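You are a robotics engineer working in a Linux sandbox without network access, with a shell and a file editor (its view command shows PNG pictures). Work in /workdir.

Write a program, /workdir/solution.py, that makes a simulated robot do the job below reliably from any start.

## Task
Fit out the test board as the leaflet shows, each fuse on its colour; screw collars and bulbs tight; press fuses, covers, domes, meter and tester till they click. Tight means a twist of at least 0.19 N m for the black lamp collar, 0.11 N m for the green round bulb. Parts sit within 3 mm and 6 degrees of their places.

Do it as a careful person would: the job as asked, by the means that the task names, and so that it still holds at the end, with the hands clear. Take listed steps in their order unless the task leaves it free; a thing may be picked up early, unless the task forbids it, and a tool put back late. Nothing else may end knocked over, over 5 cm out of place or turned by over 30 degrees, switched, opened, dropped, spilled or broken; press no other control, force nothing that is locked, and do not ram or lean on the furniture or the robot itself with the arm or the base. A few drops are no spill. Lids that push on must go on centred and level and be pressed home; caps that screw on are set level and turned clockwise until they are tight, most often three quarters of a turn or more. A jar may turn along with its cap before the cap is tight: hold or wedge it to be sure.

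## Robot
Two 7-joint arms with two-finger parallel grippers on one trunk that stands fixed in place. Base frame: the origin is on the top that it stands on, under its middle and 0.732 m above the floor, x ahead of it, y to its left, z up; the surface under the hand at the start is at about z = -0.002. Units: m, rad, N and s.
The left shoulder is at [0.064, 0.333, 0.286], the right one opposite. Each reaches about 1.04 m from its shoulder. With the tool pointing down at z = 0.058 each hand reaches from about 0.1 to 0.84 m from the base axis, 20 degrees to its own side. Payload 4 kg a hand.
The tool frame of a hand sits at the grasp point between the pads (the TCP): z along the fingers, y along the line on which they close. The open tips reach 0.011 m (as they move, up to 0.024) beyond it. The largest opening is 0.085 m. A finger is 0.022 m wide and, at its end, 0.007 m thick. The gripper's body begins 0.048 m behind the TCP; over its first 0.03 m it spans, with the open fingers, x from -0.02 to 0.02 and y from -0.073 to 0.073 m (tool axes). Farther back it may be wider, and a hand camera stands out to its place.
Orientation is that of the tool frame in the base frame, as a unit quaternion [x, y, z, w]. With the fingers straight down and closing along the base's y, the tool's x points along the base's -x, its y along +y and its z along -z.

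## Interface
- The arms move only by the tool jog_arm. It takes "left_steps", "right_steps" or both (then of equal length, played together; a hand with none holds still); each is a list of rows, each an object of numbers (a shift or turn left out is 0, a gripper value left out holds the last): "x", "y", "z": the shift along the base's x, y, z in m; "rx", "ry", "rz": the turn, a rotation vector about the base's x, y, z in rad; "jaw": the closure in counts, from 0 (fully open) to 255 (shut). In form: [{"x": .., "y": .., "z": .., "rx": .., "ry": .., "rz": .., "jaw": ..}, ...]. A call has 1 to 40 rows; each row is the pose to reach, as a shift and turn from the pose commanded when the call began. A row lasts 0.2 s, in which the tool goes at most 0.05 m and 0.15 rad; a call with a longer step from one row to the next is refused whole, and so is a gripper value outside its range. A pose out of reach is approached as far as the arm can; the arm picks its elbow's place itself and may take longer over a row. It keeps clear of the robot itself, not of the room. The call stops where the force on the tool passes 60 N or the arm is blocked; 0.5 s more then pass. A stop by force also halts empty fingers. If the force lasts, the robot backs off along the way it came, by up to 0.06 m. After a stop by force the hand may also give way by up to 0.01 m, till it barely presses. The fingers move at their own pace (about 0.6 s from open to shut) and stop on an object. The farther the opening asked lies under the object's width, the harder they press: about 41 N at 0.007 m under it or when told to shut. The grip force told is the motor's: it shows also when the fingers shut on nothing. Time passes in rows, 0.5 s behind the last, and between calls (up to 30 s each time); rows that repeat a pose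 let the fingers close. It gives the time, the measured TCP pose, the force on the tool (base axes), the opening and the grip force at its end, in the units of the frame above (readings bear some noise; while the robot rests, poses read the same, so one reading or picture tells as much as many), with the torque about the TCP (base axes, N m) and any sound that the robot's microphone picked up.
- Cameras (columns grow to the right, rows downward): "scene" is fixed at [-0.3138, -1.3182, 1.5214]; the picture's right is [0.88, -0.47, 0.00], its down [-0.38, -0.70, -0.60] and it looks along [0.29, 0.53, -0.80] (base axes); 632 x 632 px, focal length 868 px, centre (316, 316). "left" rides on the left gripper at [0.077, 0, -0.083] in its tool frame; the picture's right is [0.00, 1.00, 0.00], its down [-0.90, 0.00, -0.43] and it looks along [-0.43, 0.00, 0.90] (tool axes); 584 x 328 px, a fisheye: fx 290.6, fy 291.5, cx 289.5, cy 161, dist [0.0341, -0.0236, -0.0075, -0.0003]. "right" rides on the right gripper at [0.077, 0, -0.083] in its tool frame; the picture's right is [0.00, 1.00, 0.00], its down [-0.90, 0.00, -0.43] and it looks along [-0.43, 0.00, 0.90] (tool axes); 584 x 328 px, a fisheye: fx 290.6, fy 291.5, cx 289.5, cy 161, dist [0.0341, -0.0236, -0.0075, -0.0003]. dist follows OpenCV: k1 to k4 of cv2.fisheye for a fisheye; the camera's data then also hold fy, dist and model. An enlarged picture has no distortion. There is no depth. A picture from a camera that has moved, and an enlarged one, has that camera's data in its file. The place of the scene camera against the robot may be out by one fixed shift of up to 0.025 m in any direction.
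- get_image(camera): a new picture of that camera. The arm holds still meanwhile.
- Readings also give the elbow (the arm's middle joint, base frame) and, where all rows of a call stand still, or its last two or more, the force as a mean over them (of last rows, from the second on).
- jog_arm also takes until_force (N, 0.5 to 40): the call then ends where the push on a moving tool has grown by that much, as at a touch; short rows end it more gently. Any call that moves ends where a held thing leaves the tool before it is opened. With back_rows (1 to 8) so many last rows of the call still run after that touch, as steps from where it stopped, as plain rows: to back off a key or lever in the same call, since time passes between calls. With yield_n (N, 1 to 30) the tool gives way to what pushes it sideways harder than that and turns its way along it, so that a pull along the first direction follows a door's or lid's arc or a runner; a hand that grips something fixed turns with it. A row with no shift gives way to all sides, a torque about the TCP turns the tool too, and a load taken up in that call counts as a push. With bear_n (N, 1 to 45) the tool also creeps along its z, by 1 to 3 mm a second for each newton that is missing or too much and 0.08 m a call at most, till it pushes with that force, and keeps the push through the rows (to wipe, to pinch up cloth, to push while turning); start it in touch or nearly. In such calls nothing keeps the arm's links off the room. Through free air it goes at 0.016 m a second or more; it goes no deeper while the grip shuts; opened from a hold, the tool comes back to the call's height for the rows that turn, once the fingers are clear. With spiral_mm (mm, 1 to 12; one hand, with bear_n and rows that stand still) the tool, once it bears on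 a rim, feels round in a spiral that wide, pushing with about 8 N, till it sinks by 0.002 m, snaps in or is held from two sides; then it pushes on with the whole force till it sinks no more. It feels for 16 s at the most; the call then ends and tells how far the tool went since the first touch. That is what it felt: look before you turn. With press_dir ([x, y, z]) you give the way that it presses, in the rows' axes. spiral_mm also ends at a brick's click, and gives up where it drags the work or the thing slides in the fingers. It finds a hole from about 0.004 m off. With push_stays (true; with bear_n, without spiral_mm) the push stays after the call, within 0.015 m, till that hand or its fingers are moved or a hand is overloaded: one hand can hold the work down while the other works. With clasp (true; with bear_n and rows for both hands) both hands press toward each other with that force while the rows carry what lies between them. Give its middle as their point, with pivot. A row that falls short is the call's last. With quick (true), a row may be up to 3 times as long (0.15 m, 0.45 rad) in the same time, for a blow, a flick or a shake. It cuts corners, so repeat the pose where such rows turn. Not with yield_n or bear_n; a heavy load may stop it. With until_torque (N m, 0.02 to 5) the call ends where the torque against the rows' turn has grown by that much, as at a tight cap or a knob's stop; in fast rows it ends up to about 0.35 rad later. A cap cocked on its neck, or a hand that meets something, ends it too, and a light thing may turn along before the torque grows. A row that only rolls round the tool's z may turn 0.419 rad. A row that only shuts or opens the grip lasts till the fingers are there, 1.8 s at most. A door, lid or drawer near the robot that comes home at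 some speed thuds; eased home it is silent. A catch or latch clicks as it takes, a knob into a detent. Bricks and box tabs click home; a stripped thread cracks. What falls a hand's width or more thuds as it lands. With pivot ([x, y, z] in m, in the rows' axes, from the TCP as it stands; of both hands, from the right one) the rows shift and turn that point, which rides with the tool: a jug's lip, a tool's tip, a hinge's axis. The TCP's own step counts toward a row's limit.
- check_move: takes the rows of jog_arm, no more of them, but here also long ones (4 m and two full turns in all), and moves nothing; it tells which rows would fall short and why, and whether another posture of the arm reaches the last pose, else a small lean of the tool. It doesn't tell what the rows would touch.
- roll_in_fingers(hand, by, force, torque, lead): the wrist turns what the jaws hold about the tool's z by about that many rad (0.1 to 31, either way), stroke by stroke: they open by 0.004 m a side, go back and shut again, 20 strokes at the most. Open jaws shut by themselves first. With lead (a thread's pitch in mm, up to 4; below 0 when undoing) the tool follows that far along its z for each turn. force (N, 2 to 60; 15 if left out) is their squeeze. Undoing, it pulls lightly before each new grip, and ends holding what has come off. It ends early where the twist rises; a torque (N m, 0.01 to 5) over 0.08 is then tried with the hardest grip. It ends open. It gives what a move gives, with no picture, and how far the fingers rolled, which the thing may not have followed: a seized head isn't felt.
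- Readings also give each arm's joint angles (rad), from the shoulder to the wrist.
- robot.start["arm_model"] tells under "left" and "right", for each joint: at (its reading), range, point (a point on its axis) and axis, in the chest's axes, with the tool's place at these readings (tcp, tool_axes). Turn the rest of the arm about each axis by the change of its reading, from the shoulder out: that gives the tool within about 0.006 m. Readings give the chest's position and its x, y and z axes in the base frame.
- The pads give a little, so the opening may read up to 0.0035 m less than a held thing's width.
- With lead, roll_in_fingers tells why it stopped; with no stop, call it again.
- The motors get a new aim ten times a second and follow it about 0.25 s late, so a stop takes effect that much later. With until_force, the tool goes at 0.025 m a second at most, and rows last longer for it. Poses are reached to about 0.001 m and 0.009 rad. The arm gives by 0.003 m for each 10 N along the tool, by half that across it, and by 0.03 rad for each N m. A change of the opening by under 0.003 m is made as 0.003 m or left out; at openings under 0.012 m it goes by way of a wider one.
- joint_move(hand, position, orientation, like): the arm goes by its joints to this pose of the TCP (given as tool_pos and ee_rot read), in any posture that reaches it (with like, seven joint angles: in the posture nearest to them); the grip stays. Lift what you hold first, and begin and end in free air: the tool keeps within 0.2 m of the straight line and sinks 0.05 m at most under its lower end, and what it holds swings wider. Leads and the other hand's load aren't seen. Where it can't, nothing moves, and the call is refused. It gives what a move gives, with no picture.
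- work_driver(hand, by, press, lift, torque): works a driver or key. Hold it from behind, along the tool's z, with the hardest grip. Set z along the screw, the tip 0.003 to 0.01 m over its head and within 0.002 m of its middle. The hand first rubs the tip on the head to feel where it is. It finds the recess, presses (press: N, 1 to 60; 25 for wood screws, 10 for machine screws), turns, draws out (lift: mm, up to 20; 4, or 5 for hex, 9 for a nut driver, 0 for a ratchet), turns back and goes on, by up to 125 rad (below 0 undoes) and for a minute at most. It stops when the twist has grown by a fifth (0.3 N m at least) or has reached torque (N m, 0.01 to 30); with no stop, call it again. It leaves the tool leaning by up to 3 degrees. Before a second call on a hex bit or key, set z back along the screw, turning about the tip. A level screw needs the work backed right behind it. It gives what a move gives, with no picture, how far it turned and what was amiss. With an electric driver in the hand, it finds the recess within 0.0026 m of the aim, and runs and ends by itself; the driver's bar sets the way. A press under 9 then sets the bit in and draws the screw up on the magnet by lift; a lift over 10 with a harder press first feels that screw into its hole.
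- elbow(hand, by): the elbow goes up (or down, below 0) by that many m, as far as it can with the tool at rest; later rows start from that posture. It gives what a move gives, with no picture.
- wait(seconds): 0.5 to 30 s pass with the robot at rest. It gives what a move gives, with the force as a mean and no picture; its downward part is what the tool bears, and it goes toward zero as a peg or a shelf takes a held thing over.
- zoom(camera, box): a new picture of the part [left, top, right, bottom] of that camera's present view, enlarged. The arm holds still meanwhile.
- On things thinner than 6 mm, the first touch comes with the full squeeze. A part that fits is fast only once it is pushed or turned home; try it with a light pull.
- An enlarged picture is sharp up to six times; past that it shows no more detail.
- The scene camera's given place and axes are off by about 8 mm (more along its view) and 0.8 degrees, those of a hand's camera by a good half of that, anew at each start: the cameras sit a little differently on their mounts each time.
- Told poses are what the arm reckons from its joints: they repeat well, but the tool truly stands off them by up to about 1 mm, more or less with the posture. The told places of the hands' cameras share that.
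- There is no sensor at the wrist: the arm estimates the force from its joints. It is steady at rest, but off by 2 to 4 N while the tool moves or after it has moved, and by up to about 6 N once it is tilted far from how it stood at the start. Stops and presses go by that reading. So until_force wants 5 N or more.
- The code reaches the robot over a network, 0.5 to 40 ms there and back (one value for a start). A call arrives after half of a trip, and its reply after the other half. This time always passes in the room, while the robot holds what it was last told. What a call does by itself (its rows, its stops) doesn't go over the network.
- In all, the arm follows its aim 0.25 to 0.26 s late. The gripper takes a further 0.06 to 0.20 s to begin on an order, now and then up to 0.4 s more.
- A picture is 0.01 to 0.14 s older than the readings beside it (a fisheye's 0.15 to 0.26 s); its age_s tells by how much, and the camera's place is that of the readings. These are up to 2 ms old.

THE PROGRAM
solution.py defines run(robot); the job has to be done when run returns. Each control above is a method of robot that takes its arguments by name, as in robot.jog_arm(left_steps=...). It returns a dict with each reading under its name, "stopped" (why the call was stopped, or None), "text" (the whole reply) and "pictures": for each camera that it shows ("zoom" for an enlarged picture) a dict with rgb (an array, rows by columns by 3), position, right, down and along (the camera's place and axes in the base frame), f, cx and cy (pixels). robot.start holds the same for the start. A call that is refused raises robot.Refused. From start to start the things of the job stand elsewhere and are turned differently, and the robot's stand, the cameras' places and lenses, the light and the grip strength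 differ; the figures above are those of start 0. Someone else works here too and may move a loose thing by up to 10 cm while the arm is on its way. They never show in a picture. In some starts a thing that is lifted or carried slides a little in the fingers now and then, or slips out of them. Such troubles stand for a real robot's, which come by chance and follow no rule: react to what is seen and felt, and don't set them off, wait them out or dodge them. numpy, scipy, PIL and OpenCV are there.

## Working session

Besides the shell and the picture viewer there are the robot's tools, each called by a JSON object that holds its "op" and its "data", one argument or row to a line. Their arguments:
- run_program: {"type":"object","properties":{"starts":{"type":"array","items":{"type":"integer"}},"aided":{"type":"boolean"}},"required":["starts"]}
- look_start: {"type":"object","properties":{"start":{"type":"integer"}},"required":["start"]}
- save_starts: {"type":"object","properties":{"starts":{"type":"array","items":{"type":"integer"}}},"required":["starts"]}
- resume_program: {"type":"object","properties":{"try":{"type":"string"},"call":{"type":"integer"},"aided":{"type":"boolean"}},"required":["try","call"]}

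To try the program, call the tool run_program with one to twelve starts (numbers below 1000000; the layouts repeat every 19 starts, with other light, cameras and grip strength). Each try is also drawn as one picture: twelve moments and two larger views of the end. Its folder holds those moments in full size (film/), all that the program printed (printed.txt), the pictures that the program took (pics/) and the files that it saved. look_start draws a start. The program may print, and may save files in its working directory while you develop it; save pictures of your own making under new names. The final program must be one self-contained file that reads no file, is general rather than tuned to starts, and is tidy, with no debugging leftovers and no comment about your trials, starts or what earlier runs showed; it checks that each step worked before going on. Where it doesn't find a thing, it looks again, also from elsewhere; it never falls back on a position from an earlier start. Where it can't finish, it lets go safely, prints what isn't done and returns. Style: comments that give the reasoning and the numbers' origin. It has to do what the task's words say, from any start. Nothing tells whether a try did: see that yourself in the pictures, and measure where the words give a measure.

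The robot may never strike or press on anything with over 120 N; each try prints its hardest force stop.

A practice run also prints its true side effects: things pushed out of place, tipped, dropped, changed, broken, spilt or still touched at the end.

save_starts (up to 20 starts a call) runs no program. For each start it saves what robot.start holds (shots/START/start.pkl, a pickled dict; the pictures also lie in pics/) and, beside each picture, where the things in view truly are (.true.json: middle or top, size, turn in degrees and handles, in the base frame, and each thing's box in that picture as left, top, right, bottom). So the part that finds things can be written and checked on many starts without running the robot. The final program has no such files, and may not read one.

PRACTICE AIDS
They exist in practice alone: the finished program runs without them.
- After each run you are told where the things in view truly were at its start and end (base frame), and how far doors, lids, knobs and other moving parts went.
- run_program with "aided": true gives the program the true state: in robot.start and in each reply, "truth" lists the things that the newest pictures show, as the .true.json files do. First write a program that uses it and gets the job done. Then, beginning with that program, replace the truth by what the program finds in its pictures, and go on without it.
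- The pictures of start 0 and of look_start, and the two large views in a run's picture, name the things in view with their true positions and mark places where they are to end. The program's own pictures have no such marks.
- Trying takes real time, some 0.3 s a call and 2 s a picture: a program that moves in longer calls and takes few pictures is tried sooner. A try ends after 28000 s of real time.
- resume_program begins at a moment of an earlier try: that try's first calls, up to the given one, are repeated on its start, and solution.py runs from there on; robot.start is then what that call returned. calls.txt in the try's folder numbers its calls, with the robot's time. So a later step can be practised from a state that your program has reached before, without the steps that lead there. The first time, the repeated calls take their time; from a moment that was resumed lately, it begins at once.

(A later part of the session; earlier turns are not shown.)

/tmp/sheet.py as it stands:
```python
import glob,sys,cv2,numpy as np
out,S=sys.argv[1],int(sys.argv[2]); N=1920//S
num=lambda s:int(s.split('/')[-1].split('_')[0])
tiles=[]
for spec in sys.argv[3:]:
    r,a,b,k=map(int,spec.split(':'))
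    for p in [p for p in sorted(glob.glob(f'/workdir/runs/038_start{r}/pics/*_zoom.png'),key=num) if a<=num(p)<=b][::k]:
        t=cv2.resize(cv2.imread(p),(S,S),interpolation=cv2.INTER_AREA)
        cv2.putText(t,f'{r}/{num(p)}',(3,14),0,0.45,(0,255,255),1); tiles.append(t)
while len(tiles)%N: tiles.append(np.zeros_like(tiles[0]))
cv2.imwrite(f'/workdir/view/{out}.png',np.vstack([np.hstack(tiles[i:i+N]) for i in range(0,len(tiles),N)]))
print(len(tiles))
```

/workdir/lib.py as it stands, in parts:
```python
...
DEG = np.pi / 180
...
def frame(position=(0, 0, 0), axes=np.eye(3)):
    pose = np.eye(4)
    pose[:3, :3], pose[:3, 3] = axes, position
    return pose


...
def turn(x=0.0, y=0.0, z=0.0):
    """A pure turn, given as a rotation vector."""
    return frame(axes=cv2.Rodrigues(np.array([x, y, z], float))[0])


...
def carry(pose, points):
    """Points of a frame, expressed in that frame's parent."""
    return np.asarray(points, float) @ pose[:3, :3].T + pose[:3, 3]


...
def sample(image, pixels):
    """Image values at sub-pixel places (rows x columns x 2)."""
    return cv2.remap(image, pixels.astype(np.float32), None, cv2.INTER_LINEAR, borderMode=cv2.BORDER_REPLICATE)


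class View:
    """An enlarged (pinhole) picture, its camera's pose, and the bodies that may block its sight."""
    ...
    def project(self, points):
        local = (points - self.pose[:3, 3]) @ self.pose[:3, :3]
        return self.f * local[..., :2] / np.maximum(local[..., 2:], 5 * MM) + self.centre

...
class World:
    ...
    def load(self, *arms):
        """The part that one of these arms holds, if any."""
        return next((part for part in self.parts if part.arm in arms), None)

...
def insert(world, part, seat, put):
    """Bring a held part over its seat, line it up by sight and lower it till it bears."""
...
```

View /workdir/view/a.png

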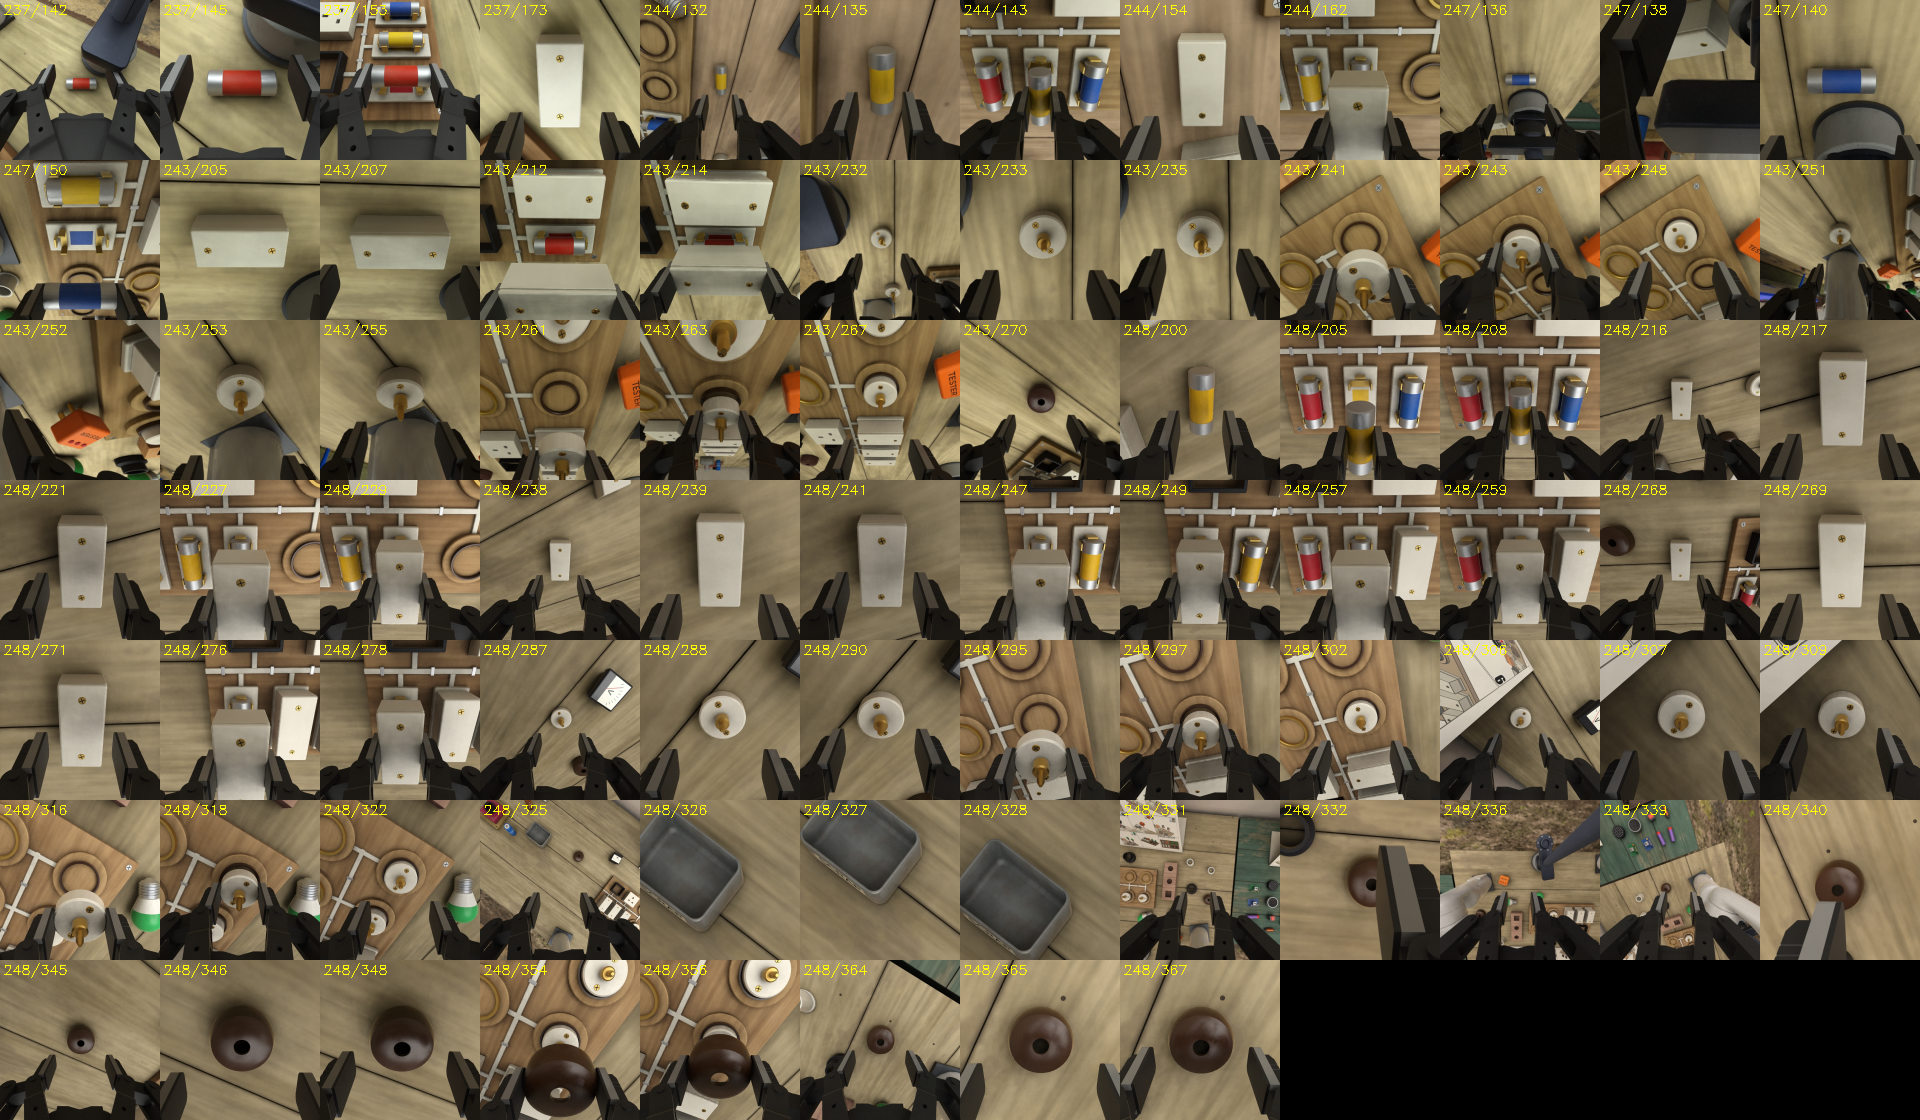

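View /workdir/view/b.png

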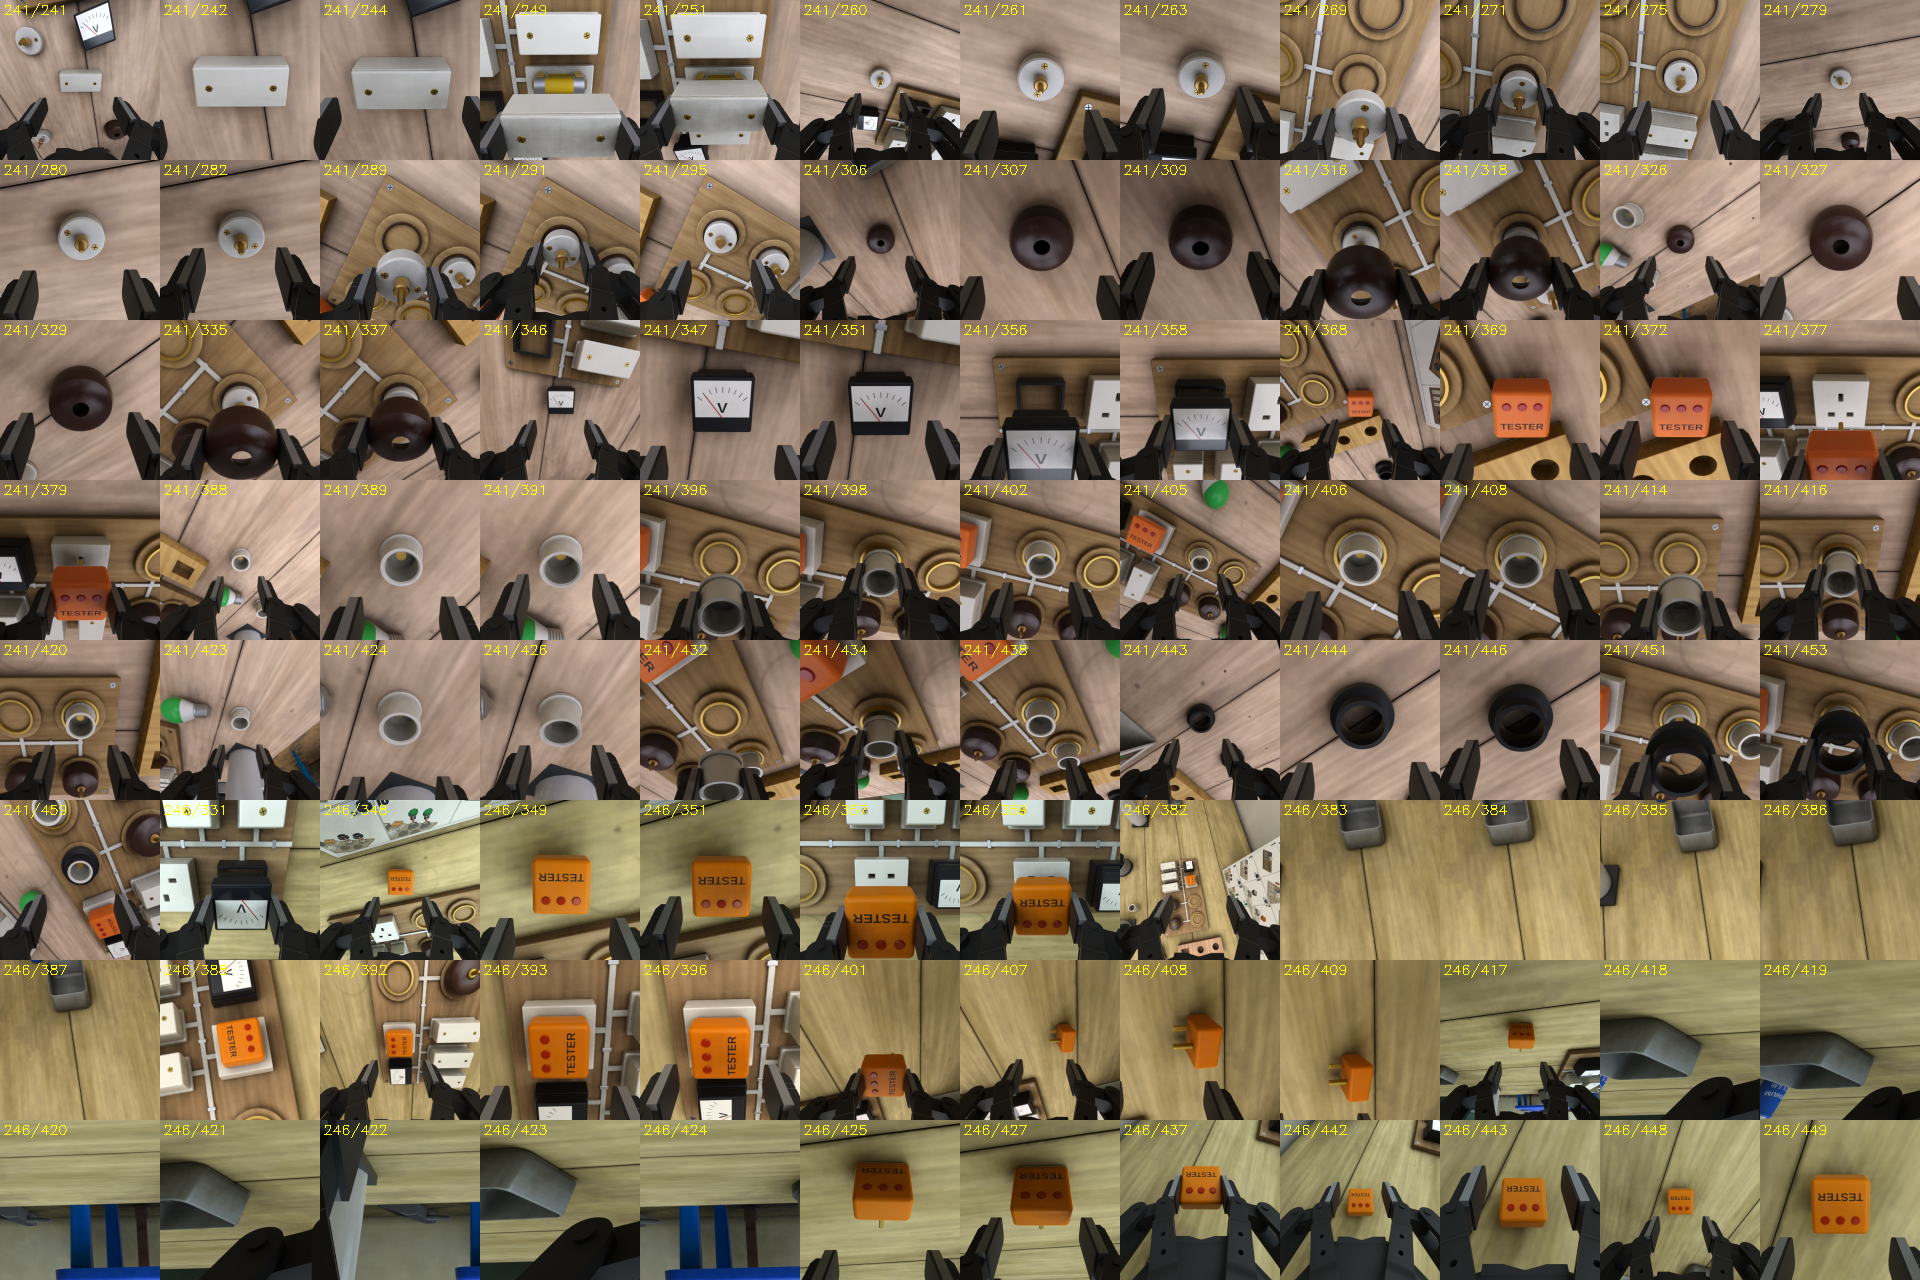

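```bash
cd /workdir && cat > /tmp/sw.py <<'E'
import sys,json; sys.path.insert(0,'/workdir')
from lib import *
tiles=[]
# the switch's top face, redrawn from above with the board's true long axis upright
for run,n,xy,zdome,yaw in ((243,248,(.244,-.502),.036,85.5),(243,267,(.250,-.416),.036,85.5),(248,302,(.310,.026),.029,79.3),(248,322,(.295,-.059),.029,79.3)):
    d=f'runs/038_start{run}/pics/{n}_zoom'; p=json.load(open(d+'.json')); p['rgb']=cv2.imread(d+'.png')[...,::-1].copy(); v=View(p)
    g=(np.arange(400)-200)*.00016; X,Y=np.meshgrid(g,-g)
    P=carry(frame((*xy,zdome+.0038))@turn(z=(yaw-90)*DEG),np.dstack([X,Y,0*X]))
    t=sample(v.rgb,v.project(P))[...,::-1].copy()
    for x in range(0,400,40): t[:,x]=t[:,x]//2+(0,0,127)
    cv2.putText(t,f'{run}/{n}',(3,18),0,.6,(0,255,255),2); tiles.append(t)
cv2.imwrite('view/a.png',np.hstack(tiles))
E
python3 /tmp/sw.py; python3 /tmp/sheet.py b 160 241:195:240:1 248:368:530:1
```

```text
72
```

View /workdir/view/a.png

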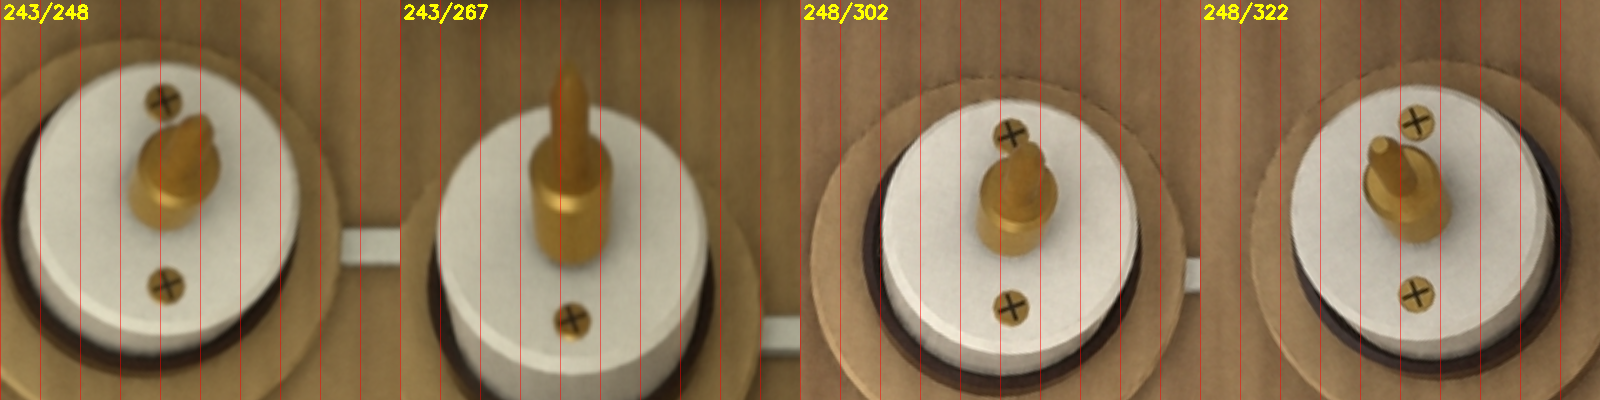

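View /workdir/view/b.png

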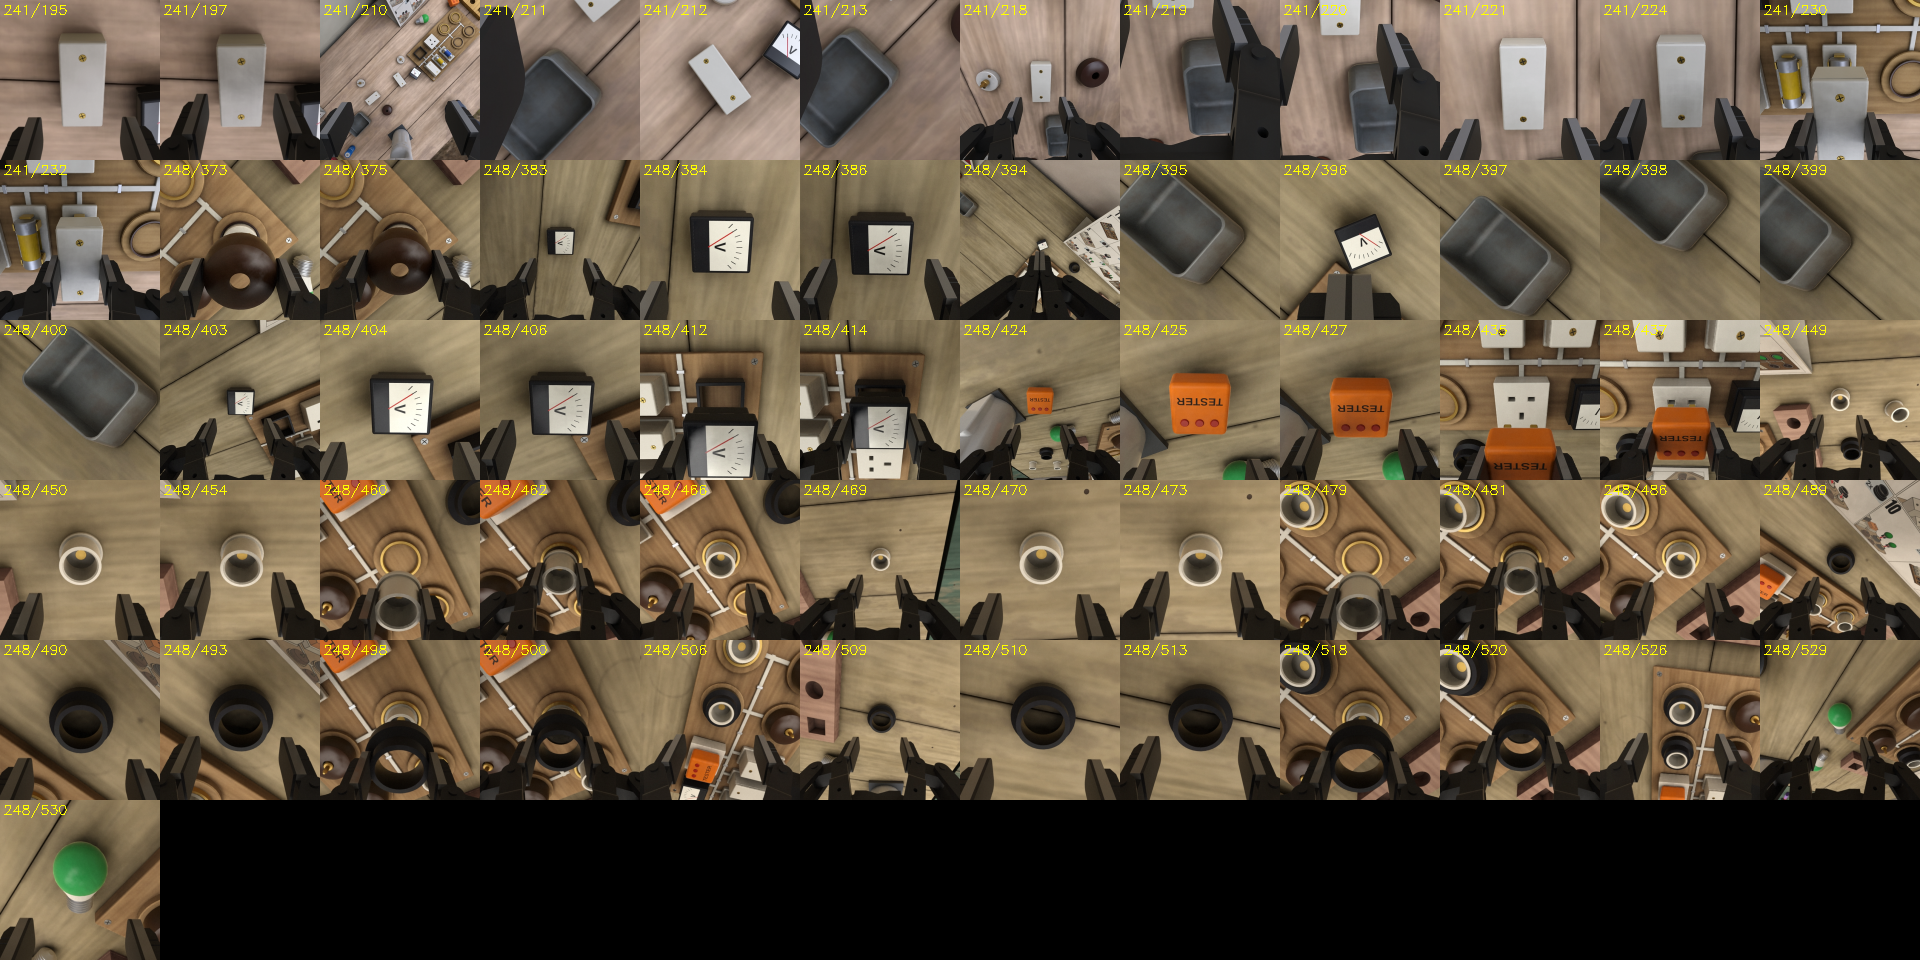

